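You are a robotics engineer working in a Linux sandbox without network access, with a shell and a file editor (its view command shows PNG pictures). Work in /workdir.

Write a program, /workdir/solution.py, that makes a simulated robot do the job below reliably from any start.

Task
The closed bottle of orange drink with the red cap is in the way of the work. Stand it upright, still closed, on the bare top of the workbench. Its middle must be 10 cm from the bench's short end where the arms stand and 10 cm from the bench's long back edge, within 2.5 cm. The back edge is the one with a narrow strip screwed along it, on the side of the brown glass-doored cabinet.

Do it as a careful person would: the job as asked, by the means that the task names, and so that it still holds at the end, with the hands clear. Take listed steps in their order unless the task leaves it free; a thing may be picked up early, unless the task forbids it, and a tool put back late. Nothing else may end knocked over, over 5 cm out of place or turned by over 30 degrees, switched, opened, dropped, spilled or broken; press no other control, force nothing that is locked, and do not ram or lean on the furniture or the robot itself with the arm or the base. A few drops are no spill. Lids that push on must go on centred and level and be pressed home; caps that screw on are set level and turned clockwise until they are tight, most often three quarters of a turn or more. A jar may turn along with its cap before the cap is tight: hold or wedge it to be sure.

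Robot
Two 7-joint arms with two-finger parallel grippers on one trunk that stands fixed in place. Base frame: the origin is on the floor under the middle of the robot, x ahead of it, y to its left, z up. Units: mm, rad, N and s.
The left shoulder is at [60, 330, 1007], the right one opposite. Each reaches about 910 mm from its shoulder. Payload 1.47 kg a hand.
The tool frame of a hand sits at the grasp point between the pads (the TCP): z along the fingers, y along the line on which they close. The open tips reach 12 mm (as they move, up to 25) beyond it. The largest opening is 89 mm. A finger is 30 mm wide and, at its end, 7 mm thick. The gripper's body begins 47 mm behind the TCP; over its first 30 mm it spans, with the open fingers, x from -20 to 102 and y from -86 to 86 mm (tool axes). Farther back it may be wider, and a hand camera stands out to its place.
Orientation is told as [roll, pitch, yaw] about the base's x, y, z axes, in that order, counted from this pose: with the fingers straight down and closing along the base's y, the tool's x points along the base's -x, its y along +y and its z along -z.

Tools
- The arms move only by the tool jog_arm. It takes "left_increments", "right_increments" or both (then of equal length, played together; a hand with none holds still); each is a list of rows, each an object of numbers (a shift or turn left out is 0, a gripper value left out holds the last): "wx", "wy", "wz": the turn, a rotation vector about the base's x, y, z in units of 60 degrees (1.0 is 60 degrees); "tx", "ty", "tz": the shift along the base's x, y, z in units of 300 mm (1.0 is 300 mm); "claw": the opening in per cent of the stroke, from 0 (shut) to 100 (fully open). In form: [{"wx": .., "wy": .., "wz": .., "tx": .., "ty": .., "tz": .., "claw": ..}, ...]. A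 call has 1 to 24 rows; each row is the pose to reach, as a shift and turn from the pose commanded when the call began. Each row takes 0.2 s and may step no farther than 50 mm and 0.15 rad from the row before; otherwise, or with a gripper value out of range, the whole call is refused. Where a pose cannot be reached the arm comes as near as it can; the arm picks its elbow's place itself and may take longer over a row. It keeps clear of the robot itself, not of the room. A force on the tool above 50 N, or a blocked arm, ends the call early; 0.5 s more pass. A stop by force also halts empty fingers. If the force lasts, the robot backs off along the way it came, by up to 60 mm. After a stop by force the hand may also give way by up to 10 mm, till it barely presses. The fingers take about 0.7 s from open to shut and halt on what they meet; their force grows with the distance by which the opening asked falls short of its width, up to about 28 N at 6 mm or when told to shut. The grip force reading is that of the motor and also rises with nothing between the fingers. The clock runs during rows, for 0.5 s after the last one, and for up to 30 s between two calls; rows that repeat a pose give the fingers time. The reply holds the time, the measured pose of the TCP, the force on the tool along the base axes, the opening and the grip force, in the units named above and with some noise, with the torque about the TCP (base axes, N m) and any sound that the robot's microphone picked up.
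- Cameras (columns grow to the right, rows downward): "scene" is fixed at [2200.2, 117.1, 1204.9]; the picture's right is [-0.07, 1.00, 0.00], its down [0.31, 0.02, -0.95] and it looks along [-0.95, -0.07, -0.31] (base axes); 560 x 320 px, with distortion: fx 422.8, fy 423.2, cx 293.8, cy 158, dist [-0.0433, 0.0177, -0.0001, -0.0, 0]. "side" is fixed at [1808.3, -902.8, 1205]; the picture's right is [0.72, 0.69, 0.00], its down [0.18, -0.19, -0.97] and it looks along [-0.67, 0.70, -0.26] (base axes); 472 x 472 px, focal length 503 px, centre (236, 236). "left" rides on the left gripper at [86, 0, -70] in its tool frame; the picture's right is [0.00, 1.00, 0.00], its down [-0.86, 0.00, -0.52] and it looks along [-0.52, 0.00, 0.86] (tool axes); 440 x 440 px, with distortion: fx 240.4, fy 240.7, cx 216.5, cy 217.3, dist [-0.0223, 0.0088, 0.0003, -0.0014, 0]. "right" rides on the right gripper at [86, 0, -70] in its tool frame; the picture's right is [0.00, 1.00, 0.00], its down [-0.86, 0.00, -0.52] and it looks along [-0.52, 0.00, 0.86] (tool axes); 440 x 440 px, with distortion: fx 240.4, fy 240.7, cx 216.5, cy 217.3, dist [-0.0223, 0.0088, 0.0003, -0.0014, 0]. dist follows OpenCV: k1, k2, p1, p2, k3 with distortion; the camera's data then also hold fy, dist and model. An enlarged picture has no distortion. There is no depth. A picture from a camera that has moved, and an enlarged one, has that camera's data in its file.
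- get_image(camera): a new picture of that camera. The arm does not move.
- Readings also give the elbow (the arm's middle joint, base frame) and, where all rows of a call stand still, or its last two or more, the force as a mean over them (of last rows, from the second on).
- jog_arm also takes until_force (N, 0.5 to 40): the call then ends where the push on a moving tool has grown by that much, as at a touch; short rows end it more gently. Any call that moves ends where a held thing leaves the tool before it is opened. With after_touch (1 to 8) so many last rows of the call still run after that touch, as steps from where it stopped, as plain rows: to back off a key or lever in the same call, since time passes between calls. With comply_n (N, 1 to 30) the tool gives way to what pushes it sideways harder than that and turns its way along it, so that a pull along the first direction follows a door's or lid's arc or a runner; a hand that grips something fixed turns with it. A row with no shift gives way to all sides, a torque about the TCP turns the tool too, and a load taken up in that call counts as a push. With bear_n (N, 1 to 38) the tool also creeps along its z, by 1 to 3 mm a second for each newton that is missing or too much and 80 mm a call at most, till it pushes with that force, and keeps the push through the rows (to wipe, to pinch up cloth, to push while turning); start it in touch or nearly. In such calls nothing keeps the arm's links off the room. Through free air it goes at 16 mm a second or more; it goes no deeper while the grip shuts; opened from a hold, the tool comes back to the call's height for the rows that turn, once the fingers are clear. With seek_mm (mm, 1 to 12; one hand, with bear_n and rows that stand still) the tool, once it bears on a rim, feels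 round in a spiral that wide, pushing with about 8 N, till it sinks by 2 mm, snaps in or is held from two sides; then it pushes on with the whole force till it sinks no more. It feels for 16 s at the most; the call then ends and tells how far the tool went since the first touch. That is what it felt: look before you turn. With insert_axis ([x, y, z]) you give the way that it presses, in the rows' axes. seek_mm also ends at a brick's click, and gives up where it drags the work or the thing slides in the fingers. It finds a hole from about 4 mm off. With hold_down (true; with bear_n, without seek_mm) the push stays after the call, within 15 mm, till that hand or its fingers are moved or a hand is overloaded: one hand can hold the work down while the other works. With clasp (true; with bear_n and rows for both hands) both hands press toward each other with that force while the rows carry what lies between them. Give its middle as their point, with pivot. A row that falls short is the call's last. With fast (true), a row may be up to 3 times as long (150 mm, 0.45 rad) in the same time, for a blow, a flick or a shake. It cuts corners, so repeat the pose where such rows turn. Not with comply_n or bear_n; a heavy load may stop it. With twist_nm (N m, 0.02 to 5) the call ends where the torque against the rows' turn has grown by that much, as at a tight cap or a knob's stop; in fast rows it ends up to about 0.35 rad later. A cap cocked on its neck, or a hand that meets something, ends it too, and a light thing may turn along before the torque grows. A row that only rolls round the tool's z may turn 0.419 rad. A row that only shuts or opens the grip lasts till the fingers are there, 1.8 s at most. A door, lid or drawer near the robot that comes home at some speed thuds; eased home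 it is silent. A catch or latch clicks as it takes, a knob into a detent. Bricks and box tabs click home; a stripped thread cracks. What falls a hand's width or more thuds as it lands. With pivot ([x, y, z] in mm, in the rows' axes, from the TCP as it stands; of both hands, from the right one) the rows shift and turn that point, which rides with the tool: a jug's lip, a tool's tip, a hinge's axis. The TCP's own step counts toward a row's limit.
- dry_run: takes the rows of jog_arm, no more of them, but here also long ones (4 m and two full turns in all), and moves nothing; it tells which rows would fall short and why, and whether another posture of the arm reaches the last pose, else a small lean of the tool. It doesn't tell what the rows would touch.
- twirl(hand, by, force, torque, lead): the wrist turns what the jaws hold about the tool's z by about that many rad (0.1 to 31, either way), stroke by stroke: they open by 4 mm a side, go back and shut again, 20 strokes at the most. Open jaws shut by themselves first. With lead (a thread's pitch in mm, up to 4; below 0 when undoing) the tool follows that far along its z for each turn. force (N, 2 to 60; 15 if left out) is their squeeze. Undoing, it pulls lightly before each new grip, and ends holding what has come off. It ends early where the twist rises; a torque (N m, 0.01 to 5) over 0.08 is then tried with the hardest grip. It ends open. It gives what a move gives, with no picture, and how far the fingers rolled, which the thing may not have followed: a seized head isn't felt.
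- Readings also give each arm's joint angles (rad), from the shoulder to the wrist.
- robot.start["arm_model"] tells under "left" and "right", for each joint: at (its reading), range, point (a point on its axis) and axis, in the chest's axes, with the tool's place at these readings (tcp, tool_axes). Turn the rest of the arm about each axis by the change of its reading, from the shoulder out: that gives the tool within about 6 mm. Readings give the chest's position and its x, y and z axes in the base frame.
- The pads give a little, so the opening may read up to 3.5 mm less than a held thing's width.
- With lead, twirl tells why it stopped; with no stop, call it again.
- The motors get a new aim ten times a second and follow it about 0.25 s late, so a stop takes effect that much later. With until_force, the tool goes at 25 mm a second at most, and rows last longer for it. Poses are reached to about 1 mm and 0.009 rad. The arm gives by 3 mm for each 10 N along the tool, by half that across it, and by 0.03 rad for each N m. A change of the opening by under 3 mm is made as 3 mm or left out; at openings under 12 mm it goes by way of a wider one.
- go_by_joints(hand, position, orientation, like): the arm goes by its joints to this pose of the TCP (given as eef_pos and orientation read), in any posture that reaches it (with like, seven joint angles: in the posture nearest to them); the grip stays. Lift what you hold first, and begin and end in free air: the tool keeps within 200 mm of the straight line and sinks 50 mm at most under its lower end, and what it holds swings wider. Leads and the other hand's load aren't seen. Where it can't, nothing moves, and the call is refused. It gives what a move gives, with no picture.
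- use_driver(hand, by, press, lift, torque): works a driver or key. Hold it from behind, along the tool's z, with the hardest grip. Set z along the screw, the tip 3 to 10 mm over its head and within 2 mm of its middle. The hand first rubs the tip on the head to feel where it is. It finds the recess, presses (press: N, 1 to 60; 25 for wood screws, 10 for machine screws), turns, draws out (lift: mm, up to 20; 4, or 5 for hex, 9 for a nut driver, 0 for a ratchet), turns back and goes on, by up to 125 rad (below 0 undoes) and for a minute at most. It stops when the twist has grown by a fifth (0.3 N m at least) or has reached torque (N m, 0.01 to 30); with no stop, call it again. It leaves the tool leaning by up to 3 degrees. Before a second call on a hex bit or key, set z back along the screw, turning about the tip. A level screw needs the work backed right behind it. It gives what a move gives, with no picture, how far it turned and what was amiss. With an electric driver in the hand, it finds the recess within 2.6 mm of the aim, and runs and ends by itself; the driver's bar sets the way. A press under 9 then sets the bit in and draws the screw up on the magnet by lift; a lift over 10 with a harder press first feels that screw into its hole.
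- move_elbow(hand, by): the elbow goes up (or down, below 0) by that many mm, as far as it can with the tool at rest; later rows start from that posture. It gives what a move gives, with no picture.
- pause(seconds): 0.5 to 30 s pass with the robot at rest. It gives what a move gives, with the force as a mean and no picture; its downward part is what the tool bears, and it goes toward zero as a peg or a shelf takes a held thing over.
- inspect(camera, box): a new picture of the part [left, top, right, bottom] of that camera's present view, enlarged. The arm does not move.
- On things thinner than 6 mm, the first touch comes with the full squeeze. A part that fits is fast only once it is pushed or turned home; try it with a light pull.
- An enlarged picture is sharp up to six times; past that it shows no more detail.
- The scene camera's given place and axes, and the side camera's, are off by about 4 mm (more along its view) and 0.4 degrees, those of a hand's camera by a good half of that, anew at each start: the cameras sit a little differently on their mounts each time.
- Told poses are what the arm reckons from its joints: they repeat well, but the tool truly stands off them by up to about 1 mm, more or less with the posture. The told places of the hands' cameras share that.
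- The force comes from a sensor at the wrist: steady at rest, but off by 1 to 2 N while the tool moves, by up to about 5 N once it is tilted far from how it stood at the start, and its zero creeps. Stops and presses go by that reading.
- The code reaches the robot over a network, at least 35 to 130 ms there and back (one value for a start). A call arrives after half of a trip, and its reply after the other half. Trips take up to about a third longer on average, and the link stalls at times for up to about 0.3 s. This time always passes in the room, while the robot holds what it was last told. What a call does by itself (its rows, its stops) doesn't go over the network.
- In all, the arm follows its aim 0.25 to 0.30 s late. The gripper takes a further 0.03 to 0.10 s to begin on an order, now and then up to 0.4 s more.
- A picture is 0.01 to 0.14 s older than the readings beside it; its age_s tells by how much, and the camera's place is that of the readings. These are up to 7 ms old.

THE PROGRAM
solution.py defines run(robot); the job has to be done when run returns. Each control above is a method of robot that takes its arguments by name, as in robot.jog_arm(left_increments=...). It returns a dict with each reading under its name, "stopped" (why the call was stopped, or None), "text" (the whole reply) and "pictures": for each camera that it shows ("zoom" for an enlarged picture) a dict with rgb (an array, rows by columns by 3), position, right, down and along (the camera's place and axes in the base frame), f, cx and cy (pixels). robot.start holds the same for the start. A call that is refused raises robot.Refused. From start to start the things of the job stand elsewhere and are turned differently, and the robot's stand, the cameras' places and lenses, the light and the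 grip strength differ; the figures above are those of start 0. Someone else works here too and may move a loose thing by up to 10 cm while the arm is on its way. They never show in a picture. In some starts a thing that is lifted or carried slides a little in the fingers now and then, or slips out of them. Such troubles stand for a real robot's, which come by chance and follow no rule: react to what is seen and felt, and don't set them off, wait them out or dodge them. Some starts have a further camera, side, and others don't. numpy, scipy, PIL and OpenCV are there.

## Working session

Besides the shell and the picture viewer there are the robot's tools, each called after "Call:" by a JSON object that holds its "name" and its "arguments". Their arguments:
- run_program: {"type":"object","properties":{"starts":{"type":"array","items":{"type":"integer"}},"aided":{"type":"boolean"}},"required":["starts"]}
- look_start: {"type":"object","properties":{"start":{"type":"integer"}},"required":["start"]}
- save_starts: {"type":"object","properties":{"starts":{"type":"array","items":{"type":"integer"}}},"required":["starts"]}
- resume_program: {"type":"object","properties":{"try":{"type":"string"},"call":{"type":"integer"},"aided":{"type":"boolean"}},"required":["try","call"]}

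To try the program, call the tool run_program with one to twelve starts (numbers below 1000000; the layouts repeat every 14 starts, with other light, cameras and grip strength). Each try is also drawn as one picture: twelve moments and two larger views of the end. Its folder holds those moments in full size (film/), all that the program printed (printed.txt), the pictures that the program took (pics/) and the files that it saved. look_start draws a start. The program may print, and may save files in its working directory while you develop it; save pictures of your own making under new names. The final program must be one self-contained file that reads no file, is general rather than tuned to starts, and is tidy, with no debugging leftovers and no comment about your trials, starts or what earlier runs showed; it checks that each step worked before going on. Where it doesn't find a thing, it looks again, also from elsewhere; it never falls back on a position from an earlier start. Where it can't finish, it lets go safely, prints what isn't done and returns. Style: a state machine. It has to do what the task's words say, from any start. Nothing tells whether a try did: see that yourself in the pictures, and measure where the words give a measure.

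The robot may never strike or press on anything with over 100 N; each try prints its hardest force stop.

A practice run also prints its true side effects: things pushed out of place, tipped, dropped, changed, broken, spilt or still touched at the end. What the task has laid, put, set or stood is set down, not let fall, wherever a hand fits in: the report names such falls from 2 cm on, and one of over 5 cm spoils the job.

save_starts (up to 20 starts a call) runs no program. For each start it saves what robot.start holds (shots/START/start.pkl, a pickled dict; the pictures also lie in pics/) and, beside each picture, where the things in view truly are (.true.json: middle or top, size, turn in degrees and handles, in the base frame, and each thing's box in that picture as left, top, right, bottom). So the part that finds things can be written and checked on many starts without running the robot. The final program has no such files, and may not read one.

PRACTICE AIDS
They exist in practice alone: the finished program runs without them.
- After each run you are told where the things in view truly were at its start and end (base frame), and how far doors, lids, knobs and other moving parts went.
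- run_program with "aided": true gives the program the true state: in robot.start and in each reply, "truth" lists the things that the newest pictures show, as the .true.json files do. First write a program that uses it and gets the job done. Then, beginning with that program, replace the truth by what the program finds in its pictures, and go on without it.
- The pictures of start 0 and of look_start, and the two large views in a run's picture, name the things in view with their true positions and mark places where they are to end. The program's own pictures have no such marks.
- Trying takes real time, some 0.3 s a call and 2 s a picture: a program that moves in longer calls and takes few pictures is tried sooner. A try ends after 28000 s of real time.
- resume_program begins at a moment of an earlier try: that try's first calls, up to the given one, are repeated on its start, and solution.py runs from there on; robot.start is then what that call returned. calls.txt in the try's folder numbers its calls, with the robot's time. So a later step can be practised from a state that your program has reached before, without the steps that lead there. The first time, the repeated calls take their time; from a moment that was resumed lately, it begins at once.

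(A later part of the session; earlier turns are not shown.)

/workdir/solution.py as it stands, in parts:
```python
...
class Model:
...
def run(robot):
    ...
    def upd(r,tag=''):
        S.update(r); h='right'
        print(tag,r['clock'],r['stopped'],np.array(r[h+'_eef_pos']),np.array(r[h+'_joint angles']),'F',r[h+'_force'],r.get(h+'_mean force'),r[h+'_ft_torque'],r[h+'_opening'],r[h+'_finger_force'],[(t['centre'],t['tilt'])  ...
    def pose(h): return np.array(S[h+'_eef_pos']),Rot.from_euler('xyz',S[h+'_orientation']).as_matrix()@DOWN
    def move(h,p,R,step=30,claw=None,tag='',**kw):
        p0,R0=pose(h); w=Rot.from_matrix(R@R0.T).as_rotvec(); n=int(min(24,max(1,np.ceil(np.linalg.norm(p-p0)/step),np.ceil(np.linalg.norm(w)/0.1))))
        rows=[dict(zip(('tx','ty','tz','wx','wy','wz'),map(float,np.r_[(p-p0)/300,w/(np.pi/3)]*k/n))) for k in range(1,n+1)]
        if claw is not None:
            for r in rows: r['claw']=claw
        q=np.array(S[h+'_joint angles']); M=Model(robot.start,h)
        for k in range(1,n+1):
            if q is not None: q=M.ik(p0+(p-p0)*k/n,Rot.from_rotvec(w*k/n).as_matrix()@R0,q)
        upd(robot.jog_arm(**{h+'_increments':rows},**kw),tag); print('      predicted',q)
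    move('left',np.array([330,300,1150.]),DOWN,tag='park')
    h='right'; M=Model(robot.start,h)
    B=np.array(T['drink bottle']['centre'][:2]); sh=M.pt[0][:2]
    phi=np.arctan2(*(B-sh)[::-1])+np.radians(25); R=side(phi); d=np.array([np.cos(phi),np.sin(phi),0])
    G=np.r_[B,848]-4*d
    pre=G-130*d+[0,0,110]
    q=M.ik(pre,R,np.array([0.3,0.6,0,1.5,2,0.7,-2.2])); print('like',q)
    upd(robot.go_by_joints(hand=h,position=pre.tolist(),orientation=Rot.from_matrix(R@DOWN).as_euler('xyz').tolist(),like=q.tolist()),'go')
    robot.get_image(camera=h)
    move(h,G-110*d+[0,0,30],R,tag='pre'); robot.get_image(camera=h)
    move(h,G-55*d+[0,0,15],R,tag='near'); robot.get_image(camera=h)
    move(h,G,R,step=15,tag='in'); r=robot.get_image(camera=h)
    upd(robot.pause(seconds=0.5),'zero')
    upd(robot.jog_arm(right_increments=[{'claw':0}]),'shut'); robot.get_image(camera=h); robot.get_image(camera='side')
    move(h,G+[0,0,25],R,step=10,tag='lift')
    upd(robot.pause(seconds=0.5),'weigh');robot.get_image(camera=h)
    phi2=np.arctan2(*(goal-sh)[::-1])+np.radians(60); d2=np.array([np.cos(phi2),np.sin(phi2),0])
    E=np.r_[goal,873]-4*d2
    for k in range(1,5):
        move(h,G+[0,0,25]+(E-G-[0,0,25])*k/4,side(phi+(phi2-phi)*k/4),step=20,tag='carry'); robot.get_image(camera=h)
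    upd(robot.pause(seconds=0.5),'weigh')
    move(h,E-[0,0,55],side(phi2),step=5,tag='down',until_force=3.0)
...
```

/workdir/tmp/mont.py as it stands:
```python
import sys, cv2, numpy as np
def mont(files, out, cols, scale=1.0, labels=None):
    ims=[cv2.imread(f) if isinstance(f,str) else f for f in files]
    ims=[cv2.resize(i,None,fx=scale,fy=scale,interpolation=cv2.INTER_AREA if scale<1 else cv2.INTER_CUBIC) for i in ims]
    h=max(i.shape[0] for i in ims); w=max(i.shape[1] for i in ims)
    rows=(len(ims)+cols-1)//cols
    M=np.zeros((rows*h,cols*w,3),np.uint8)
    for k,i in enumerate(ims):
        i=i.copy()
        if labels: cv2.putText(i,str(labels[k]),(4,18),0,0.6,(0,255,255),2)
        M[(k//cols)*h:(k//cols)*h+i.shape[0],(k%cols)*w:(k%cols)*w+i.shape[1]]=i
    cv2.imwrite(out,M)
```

Call:
{"name": "run_program", "arguments": {"starts": [0,1,2,5], "aided": true}}

```text
start 0: the program ran to its end; ended at 33 s after 34 calls; force stops 0; side effects: none; picture: runs/007_start0/film.png
truly, at the start (base frame, mm): drink bottle middle [875.0, -82.0, 832.0], turned -66.0 degrees; near bench end top [841.0, 78.0, 720.0], turned -45.0 degrees
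truly, at the end (base frame, mm): drink bottle middle [386.0, 44.0, 814.0], turned 3.0 degrees; near bench end top [841.0, 78.0, 720.0], turned -45.0 degrees; bottle cap middle [386.0, 44.0, 904.0], turned 3.0 degrees
72.5] [ 0.28  1.11 -0.1   1.01  2.07  0.58 -2.18] F [0.9, 2.3, -3.4] [0.9, 2.31, -3.41] [-0.16, 0.1, -0.18] 47.3 26.5 [([877.0, -81.0, 856.0], 0)] [] []
carry 17.3 None [750.6 -55.  873.2] [ 0.24  0.78 -0.04  1.57  1.97  0.88 -2.39] F [0.2, 2.3, -2.9] None [-0.24, 0.09, -0.16] 47.3 26.7 [([754.0, -50.0, 856.0], 0)] [] []
      predicted [ 0.24  0.78 -0.05  1.58  1.98  0.88 -2.38]
carry 19.5 None [631.1 -26.5 872.9] [ 0.22  0.6  -0.01  1.89  1.79  1.08 -2.48] F [-0.4, 2.2, -2.5] None [-0.3, 0.04, -0.15] 47.3 26.7 [([632.0, -22.0, 851.0], 2)] [] []
      predicted [ 0.23  0.6  -0.02  1.89  1.8   1.09 -2.48]
carry 21.7 None [510.2   3.1 872.9] [ 0.23  0.47  0.03  2.11  1.61  1.22 -2.55] F [-1.2, 1.8, -1.8] None [-0.41, -0.05, -0.16] 47.3 27.2 [([510.0, 8.0, 851.0], 3)] [] []
      predicted [ 0.24  0.47  0.02  2.11  1.62  1.22 -2.55]
carry 23.9 None [390.   31.2 873.3] [ 0.28  0.36  0.09  2.27  1.47  1.29 -2.62] F [-1.6, 1.2, -1.2] None [-0.45, -0.19, -0.17] 46.8 26.8 [([389.0, 36.0, 846.0], 5)] [] []
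      predicted [ 0.29  0.37  0.08  2.27  1.47  1.29 -2.61]
weigh 25.1 None [389.8  31.3 873.7] [ 0.28  0.36  0.09  2.27  1.47  1.29 -2.62] F [-1.7, 1.3, -1.0] [-1.78, 1.33, -1.11] [-0.46, -0.2, -0.19] 47.3 27.5 [([389.0, 36.0, 846.0], 5)] [] []
down 27.4 stopped in row 9 (right hand): the force on the tool changed by as much as was asked; the commanded pose now lies on the row's line, as far along as the tool got [389.5  31.8 843. ] [ 0.28  0.45  0.1   2.25  1.48  1.27 -2.68] F [-1.8, 1.2, -1.0] None [-0.46, -0.2, -0.19] 47.3 26.9 [([388.0, 36.0, 815.0], 5)] [] ['stopped in row 9 (right hand)']
      predicted [ 0.28  0.52  0.09  2.22  1.49  1.27 -2.73]
weigh 28.4 None [389.5  31.9 843.3] [ 0.28  0.45  0.1   2.25  1.48  1.27 -2.68] F [-1.8, 1.2, -1.0] [-1.77, 1.26, -1.04] [-0.46, -0.2, -0.21] 47.3 26.8 [([388.0, 36.0, 816.0], 5)] [] []
open 30.6 None [389.7  32.2 841.5] [ 0.28  0.46  0.1   2.24  1.48  1.28 -2.68] F [-1.8, 1.3, 2.7] [-1.84, 1.28, 2.26] [-0.44, -0.19, -0.19] 88.8 0.1 [([386.0, 44.0, 814.0], 0)] [] []
back 31.8 None [414.5 -44.2 862.2] [ 0.16  0.4   0.01  2.25  1.31  1.41 -2.65] F [-1.9, 1.5, 2.5] None [-0.41, -0.19, -0.2] 88.8 0.0 [([386.0, 44.0, 814.0], 0)] [] []
      predicted [ 0.16  0.41  0.    2.24  1.32  1.41 -2.65]
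back 33.2 None [430.2 -91.4 951.9] [ 0.07  0.21 -0.05  2.22  1.19  1.56 -2.47] F [-1.8, 1.3, 2.8] None [-0.42, -0.19, -0.2] 88.8 0.0 [([386.0, 44.0, 814.0], 0)] [] []
      predicted [ 0.08  0.21 -0.06  2.22  1.19  1.56 -2.47]

start 1: the program ran to its end; ended at 32 s after 34 calls; force stops 0; side effects: none; picture: runs/007_start1/film.png
truly, at the start (base frame, mm): drink bottle middle [678.0, -307.0, 832.0], turned 161.0 degrees; near bench end top [877.0, 113.0, 720.0], turned -45.0 degrees; bottle cap middle [678.0, -307.0, 922.0], turned 161.0 degrees
truly, at the end (base frame, mm): drink bottle middle [424.0, 71.0, 814.0], turned -118.0 degrees; near bench end top [877.0, 113.0, 720.0], turned -45.0 degrees; bottle cap middle [424.0, 71.0, 904.0], turned -118.0 degrees
 2.37  0.91 -2.7 ] F [-2.0, -1.9, -4.2] [-1.97, -2.01, -4.29] [0.06, -0.12, 0.05] 47.2 24.5 [([679.0, -308.0, 854.0], 1)] [] []
carry 17.2 None [ 612.3 -214.5  873. ] [ 0.06  0.34 -0.13  2.31  2.08  1.06 -2.67] F [-2.2, -2.4, -4.4] None [0.09, -0.13, -0.06] 47.2 25.2 [([616.0, -211.0, 856.0], 0)] [] []
      predicted [ 0.06  0.34 -0.13  2.31  2.08  1.06 -2.67]
carry 19.0 None [ 549.4 -120.9  873.3] [ 0.12  0.33 -0.07  2.33  1.86  1.15 -2.65] F [-2.4, -2.4, -4.8] None [0.14, -0.14, -0.24] 47.2 25.2 [([552.0, -117.0, 856.0], 0)] [] []
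      predicted [ 0.12  0.33 -0.08  2.33  1.85  1.15 -2.65]
carry 20.9 None [488.6 -27.6 872.9] [ 0.21  0.37  0.01  2.26  1.66  1.22 -2.61] F [-2.0, -2.0, -4.9] None [0.12, -0.11, -0.34] 47.2 24.9 [([489.0, -23.0, 856.0], 1)] [] []
      predicted [ 0.21  0.37  0.01  2.27  1.66  1.22 -2.61]
carry 22.7 None [425.7  66.7 873.3] [ 0.32  0.47  0.11  2.11  1.49  1.25 -2.55] F [-1.9, -2.2, -5.1] None [0.15, -0.05, -0.39] 47.2 24.8 [([424.0, 71.0, 856.0], 0)] [] []
      predicted [ 0.32  0.47  0.1   2.11  1.49  1.26 -2.55]
weigh 23.8 None [425.7  66.2 873.3] [ 0.32  0.47  0.11  2.11  1.49  1.25 -2.55] F [-1.9, -2.1, -4.9] [-1.94, -1.98, -4.85] [0.12, -0.05, -0.39] 47.2 24.7 [([425.0, 71.0, 856.0], 0)] [] []
down 26.6 stopped in row 11 (right hand): the force on the tool changed by as much as was asked; the commanded pose now lies on the row's line, as far along as the tool got [425.4  66.7 831.5] [ 0.31  0.58  0.11  2.08  1.51  1.24 -2.63] F [-2.1, -2.1, -4.8] None [0.1, -0.06, -0.41] 47.2 24.8 [([424.0, 71.0, 814.0], 0)] [] ['stopped in row 11 (right hand)']
      predicted [ 0.32  0.61  0.1   2.06  1.51  1.24 -2.65]
weigh 27.6 None [425.4  66.9 831.7] [ 0.31  0.58  0.11  2.08  1.51  1.24 -2.63] F [-2.1, -2.1, -4.9] [-2.07, -2.06, -4.83] [0.11, -0.06, -0.4] 47.2 24.2 [([424.0, 72.0, 814.0], 0)] [] []
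open 28.9 None [425.8  67.7 831.3] [ 0.31  0.58  0.11  2.07  1.5   1.24 -2.63] F [-2.1, -2.0, -0.9] [-2.12, -2.08, -1.68] [0.12, -0.04, -0.4] 88.9 0.0 [([424.0, 71.0, 814.0], 0)] [] []
back 30.1 None [449.6  -8.1 851.3] [ 0.2   0.53  0.04  2.09  1.36  1.37 -2.6 ] F [-2.2, -1.8, -1.2] None [0.15, -0.04, -0.42] 88.9 0.1 [([424.0, 71.0, 814.0], 0)] [] []
      predicted [ 0.2   0.53  0.03  2.09  1.36  1.38 -2.6 ]
back 31.5 None [465.7 -57.5 941.7] [ 0.11  0.33 -0.01  2.09  1.25  1.51 -2.44] F [-2.2, -1.8, -1.1] None [0.15, -0.05, -0.42] 88.9 0.0 [([424.0, 71.0, 814.0], 0)] [] []
      predicted [ 0.12  0.33 -0.02  2.09  1.25  1.51 -2.44]

start 2: the program ran to its end; ended at 35 s after 34 calls; force stops 0; side effects: none; picture: runs/007_start2/film.png
truly, at the start (base frame, mm): drink bottle middle [787.0, -309.0, 832.0], turned 34.0 degrees; near bench end top [841.0, 78.0, 720.0], turned -45.0 degrees; bottle cap middle [787.0, -309.0, 922.0], turned 34.0 degrees
truly, at the end (base frame, mm): drink bottle middle [387.0, 42.0, 814.0], turned 123.0 degrees; near bench end top [841.0, 78.0, 720.0], turned -45.0 degrees; bottle cap middle [387.0, 42.0, 904.0], turned 123.0 degrees
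 0.04  0.68 -0.15  1.75  2.31  0.79 -2.53] F [0.0, 0.0, -4.1] [-0.02, 0.07, -4.01] [0.0, -0.02, 0.01] 48.1 26.9 [([788.0, -309.0, 855.0], 1)] [] []
carry 19.0 None [ 685.2 -224.7  872.5] [ 0.04  0.51 -0.12  2.04  2.04  1.02 -2.57] F [-0.3, 0.1, -4.0] None [0.0, -0.01, -0.03] 48.1 27.1 [([689.0, -221.0, 855.0], 0)] [] []
      predicted [ 0.04  0.51 -0.12  2.04  2.04  1.02 -2.56]
carry 21.1 None [ 586.9 -139.1  873.5] [ 0.08  0.41 -0.08  2.2   1.8   1.17 -2.59] F [-0.1, 0.0, -4.0] None [0.0, -0.01, -0.02] 47.5 25.8 [([589.0, -135.0, 855.0], 0)] [] []
      predicted [ 0.08  0.41 -0.09  2.2   1.8   1.17 -2.6 ]
carry 24.0 None [488.1 -55.2 872.1] [ 0.15  0.36 -0.01  2.28  1.61  1.25 -2.62] F [-0.3, 0.1, -3.8] None [-0.03, -0.01, -0.02] 47.2 24.7 [([489.0, -51.0, 850.0], 2)] [] []
      predicted [ 0.16  0.36 -0.01  2.28  1.61  1.26 -2.62]
carry 26.2 None [389.7  32.2 872.7] [ 0.27  0.37  0.1   2.27  1.46  1.29 -2.61] F [-0.2, 0.2, -3.7] None [-0.05, -0.03, -0.02] 47.2 24.8 [([389.0, 36.0, 844.0], 4)] [] []
      predicted [ 0.28  0.37  0.1   2.27  1.47  1.29 -2.61]
weigh 27.3 None [389.3  31.9 872.9] [ 0.27  0.37  0.1   2.27  1.46  1.29 -2.61] F [-0.6, 0.3, -3.5] [-0.53, 0.4, -3.6] [-0.07, -0.05, -0.06] 47.2 24.5 [([389.0, 36.0, 844.0], 4)] [] []
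down 29.5 stopped in row 8 (right hand): the force on the tool changed by as much as was asked; the commanded pose now lies on the row's line, as far along as the tool got [390.   32.5 844.1] [ 0.27  0.45  0.11  2.24  1.48  1.27 -2.67] F [-0.4, 0.4, -3.8] None [-0.03, -0.04, -0.03] 47.2 24.8 [([389.0, 36.0, 815.0], 4)] [] ['stopped in row 8 (right hand)']
      predicted [ 0.27  0.52  0.1   2.22  1.49  1.27 -2.73]
weigh 30.6 None [390.   32.4 844.3] [ 0.27  0.45  0.11  2.24  1.48  1.27 -2.67] F [-0.4, 0.2, -3.8] [-0.3, 0.22, -3.82] [-0.04, -0.02, -0.03] 47.2 24.4 [([389.0, 36.0, 816.0], 4)] [] []
open 31.9 None [389.6  32.4 844.2] [ 0.27  0.45  0.11  2.24  1.48  1.27 -2.67] F [-0.2, -0.2, 0.1] [-0.27, -0.06, -0.65] [0.0, 0.0, -0.02] 88.8 0.1 [([387.0, 42.0, 814.0], 0)] [] []
back 33.3 None [414.7 -43.9 864.2] [ 0.15  0.4   0.02  2.24  1.31  1.41 -2.64] F [-0.1, 0.1, -0.1] None [0.01, 0.0, 0.0] 88.8 0.1 [([387.0, 42.0, 814.0], 0)] [] []
      predicted [ 0.15  0.4   0.01  2.24  1.31  1.41 -2.64]
back 34.8 None [429.8 -91.6 953.6] [ 0.07  0.21 -0.04  2.22  1.19  1.56 -2.46] F [-0.3, 0.4, -0.4] None [0.03, 0.0, -0.01] 88.8 0.2 [([387.0, 42.0, 814.0], 0)] [] []
      predicted [ 0.07  0.21 -0.05  2.22  1.19  1.56 -2.46]

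start 5: the program ran to its end; ended at 32 s after 34 calls; force stops 0; side effects: none; picture: runs/007_start5/film.png
truly, at the start (base frame, mm): drink bottle middle [690.0, -234.0, 832.0], turned -124.0 degrees; near bench end top [912.0, 78.0, 720.0], turned -45.0 degrees; bottle cap middle [690.0, -234.0, 922.0], turned -124.0 degrees
truly, at the end (base frame, mm): drink bottle middle [460.0, 36.0, 814.0], turned -57.0 degrees; near bench end top [912.0, 78.0, 720.0], turned -45.0 degrees; bottle cap middle [460.0, 36.0, 904.0], turned -57.0 degrees
 [ 687.  -236.4  871.4] [ 0.09  0.45 -0.1   2.12  2.35  0.89 -2.7 ] F [0.0, 0.2, -4.2] [0.16, 0.39, -4.12] [0.0, -0.03, -0.02] 48.0 25.9 [([691.0, -234.0, 853.0], 0)] [] []
carry 17.2 None [ 629.5 -168.9  873.2] [ 0.1   0.39 -0.08  2.21  2.09  1.01 -2.65] F [0.4, 0.2, -4.2] None [0.01, 0.0, 0.01] 48.0 25.3 [([632.0, -166.0, 855.0], 0)] [] []
      predicted [ 0.1   0.4  -0.08  2.21  2.09  1.02 -2.65]
carry 18.9 None [ 573.3 -102.2  873.2] [ 0.13  0.38 -0.04  2.24  1.87  1.12 -2.62] F [-0.1, 0.4, -4.4] None [0.04, -0.02, -0.02] 48.0 25.2 [([575.0, -98.0, 855.0], 0)] [] []
      predicted [ 0.13  0.39 -0.04  2.23  1.86  1.12 -2.62]
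carry 20.6 None [517.  -36.4 872.6] [ 0.18  0.41  0.01  2.2   1.67  1.21 -2.59] F [0.2, 0.1, -4.5] None [0.08, 0.02, 0.04] 48.0 25.6 [([517.0, -32.0, 855.0], 0)] [] []
      predicted [ 0.19  0.41  0.    2.2   1.67  1.21 -2.59]
carry 22.5 None [460.3  31.9 872.9] [ 0.26  0.47  0.07  2.11  1.5   1.26 -2.55] F [0.0, 0.2, -4.0] None [0.0, 0.0, 0.0] 48.0 25.3 [([460.0, 36.0, 855.0], 0)] [] []
      predicted [ 0.26  0.47  0.06  2.11  1.5   1.27 -2.55]
weigh 23.7 None [460.2  32.2 873.3] [ 0.26  0.47  0.07  2.11  1.5   1.26 -2.55] F [0.2, 0.1, -4.4] [0.1, 0.35, -4.21] [0.05, 0.02, 0.03] 48.0 25.6 [([459.0, 36.0, 855.0], 0)] [] []
down 26.5 stopped in row 11 (right hand): the force on the tool changed by as much as was asked; the commanded pose now lies on the row's line, as far along as the tool got [461.1  32.4 832.1] [ 0.26  0.58  0.08  2.07  1.5   1.25 -2.62] F [0.1, 0.3, -4.1] None [0.01, 0.02, 0.04] 48.0 25.5 [([460.0, 37.0, 814.0], 0)] [] ['stopped in row 11 (right hand)']
      predicted [ 0.26  0.61  0.07  2.06  1.52  1.26 -2.65]
weigh 27.6 None [460.7  32.2 831.9] [ 0.26  0.58  0.08  2.07  1.51  1.25 -2.62] F [0.3, 0.4, -2.8] [0.24, 0.38, -3.78] [0.05, -0.02, 0.0] 48.0 25.1 [([460.0, 36.0, 814.0], 0)] [] []
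open 28.9 None [460.7  32.4 832.2] [ 0.26  0.58  0.08  2.07  1.51  1.26 -2.62] F [0.0, 0.5, -0.2] [0.15, 0.35, -0.68] [0.02, 0.01, 0.03] 88.8 0.1 [([460.0, 36.0, 814.0], 0)] [] []
back 30.1 None [477.5 -46.  852.5] [ 0.14  0.52  0.    2.09  1.36  1.38 -2.6 ] F [-0.1, 0.4, -0.2] None [0.02, 0.02, 0.01] 88.8 0.0 [([460.0, 36.0, 814.0], 0)] [] []
      predicted [ 0.15  0.52 -0.01  2.09  1.37  1.39 -2.6 ]
back 31.6 None [489.6 -94.8 942.1] [ 0.06  0.33 -0.05  2.08  1.25  1.52 -2.44] F [0.3, 0.3, -0.2] None [0.03, 0.04, 0.05] 88.8 0.1 [([460.0, 36.0, 814.0], 0)] [] []
      predicted [ 0.07  0.33 -0.06  2.09  1.26  1.52 -2.44]
```

```bash
cd /workdir; head -22 runs/007_start0/printed.txt; python3 -c "
import sys,glob; sys.path.insert(0,'tmp')
from mont import mont
f=[x for x in sorted(glob.glob('runs/007_start0/pics/*.png')) if '000_' not in x]
mont(f,'tmp/m.png',4,1,[x.split('/')[-1] for x in f])
"
```

```text
park 1.8 None [ 405.5 -222.9 1026.6] [ 1.13 -0.53 -0.67  2.25 -0.33  1.34 -2.54] F [-0.2, 0.0, 0.0] None [0.01, -0.03, 0.0] 88.8 0.0 [([875.0, -82.0, 832.0], 0)] [] []
      predicted [ 1.1  -0.82 -0.51  2.05 -0.38  1.83 -2.51]
like [ 0.16  0.55 -0.08  1.7   2.05  0.73 -2.32]
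go 5.2 None [ 775.1 -171.7  957.7] [ 0.18  0.56 -0.1   1.7   2.06  0.73 -2.32] F [1.0, 2.5, 0.7] None [-0.18, 0.1, -0.19] 88.8 0.0 [([875.0, -82.0, 832.0], 0)] [] []
pre 6.5 None [ 790.8 -158.4  879. ] [ 0.17  0.75 -0.09  1.6   2.17  0.78 -2.45] F [1.1, 2.4, 0.7] None [-0.15, 0.11, -0.17] 88.8 0.0 [([875.0, -82.0, 832.0], 0)] [] []
      predicted [ 0.17  0.75 -0.09  1.61  2.17  0.78 -2.45]
near 7.6 None [ 831.2 -121.3  862.6] [ 0.23  0.93 -0.08  1.35  2.17  0.69 -2.38] F [1.1, 1.9, 0.2] None [-0.12, 0.05, -0.13] 88.8 0.1 [([875.0, -82.0, 832.0], 0)] [] []
      predicted [ 0.22  0.93 -0.08  1.35  2.17  0.69 -2.38]
in 9.2 None [871.3 -84.1 848. ] [ 0.28  1.15 -0.1   0.99  2.1   0.59 -2.22] F [1.1, 2.2, 0.7] None [-0.17, 0.11, -0.15] 88.8 0.0 [([875.0, -82.0, 832.0], 0)] [] []
      predicted [ 0.27  1.16 -0.1   0.99  2.1   0.59 -2.22]
zero 10.3 None [871.4 -84.4 848.2] [ 0.28  1.15 -0.1   0.99  2.1   0.59 -2.22] F [0.8, 2.2, 0.3] [0.86, 2.2, 0.38] [-0.14, 0.07, -0.16] 88.8 0.1 [([875.0, -82.0, 832.0], 0)] [] []
shut 12.0 None [871.3 -84.6 848.5] [ 0.27  1.15 -0.1   1.    2.11  0.59 -2.23] F [1.0, 1.2, 3.1] [1.15, 1.82, 1.76] [-0.27, 0.11, -0.14] 47.3 26.9 [([876.0, -81.0, 832.0], 0)] [] []
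lift 14.2 None [873.1 -85.4 873. ] [ 0.28  1.11 -0.1   1.01  2.07  0.58 -2.18] F [1.1, 2.3, -3.3] None [-0.17, 0.12, -0.16] 47.3 27.0 [([877.0, -81.0, 856.0], 0)] [] []
      predicted [ 0.28  1.1  -0.11  1.02  2.07  0.58 -2.18]
weigh 15.2 None [872.9 -85.2 872.5] [ 0.28  1.11 -0.1   1.01  2.07  0.58 -2.18] F [0.9, 2.3, -3.4] [0.9, 2.31, -3.41] [-0.16, 0.1, -0.18] 47.3 26.5 [([877.0, -81.0, 856.0], 0)] [] []
carry 17.3 None [750.6 -55.  873.2] [ 0.24  0.78 -0.04  1.57  1.97  0.88 -2.39] F [0.2, 2.3, -2.9] None [-0.24, 0.09, -0.16] 47.3 26.7 [([754.0, -50.0, 856.0], 0)] [] []
      predicted [ 0.24  0.78 -0.05  1.58  1.98  0.88 -2.38]
carry 19.5 None [631.1 -26.5 872.9] [ 0.22  0.6  -0.01  1.89  1.79  1.08 -2.48] F [-0.4, 2.2, -2.5] None [-0.3, 0.04, -0.15] 47.3 26.7 [([632.0, -22.0, 851.0], 2)] [] []
      predicted [ 0.23  0.6  -0.02  1.89  1.8   1.09 -2.48]
carry 21.7 None [510.2   3.1 872.9] [ 0.23  0.47  0.03  2.11  1.61  1.22 -2.55] F [-1.2, 1.8, -1.8] None [-0.41, -0.05, -0.16] 47.3 27.2 [([510.0, 8.0, 851.0], 3)] [] []
      predicted [ 0.24  0.47  0.02  2.11  1.62  1.22 -2.55]
carry 23.9 None [390.   31.2 873.3] [ 0.28  0.36  0.09  2.27  1.47  1.29 -2.62] F [-1.6, 1.2, -1.2] None [-0.45, -0.19, -0.17] 46.8 26.8 [([389.0, 36.0, 846.0], 5)] [] []
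```

View /workdir/tmp/m.png

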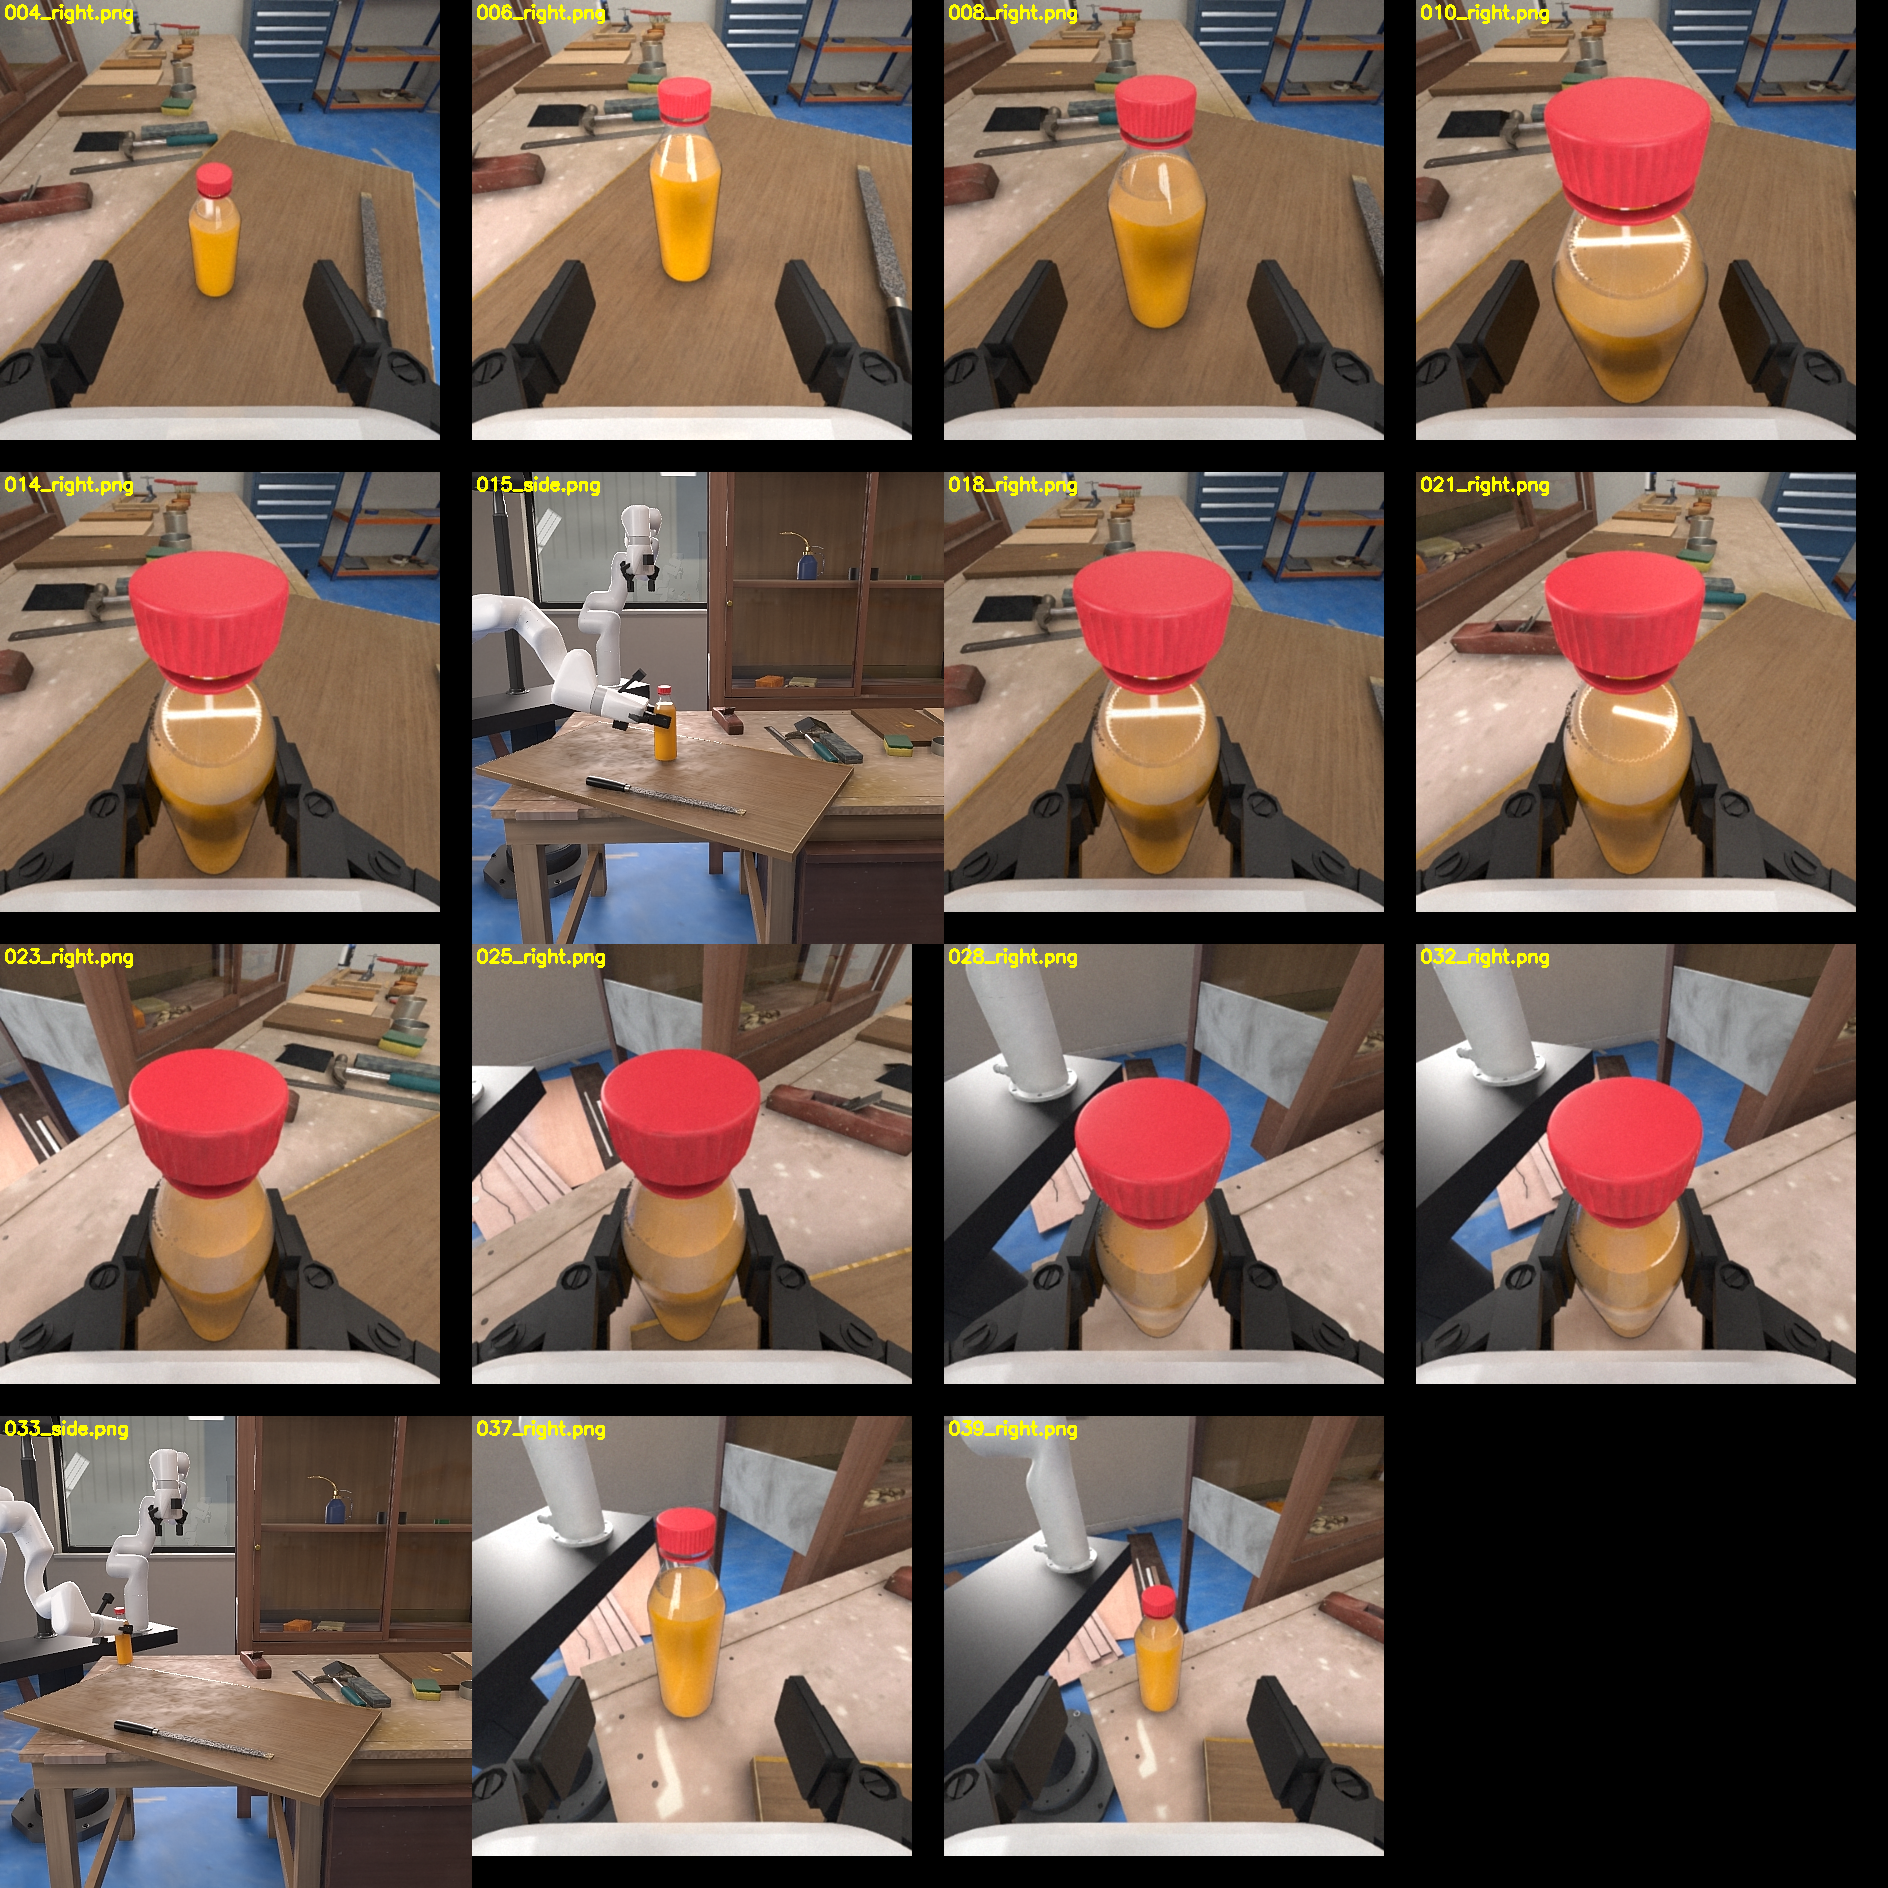

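```bash
cd /workdir; python3 - <<'E'
s=open('solution.py').read()
a=s.index("        print(tag,r['clock']"); b=s.index("    def pose(h)")
s=s[:a]+"""        print(tag,r['clock'],(r['stopped'] or '')[:90],np.array(r[h+'_eef_pos']).round(),r[h+'_force'][2],r[h+'_opening'],[(t['centre'],t['tilt']) for t in r['truth'] if t['name']=='drink bottle'],{k:r[k] for k in r if not k.startswith(('left','right','chest','stopped')) and k not in ('text','clock','stopped','truth','pictures')} or '')
"""+s[b:]
s=s.replace("; print('      predicted',q)","")
s=s.replace("""    robot.get_image(camera=h)
    move(h,G-110""","""    for _ in range(2):
        r=robot.get_image(camera='scene'); r=robot.get_image(camera=h)
        bb=[t for t in r['truth'] if t['name']=='drink bottle']
        if bb: G=np.r_[bb[0]['centre'][:2],848]-4*d
        move(h,G-130*d+[0,0,110-50*_],R,tag='over')
    move(h,G-110""")
s=s.replace("; robot.get_image(camera='side')","")
open('solution.py','w').write(s)
E
```

```text
(no output)
```

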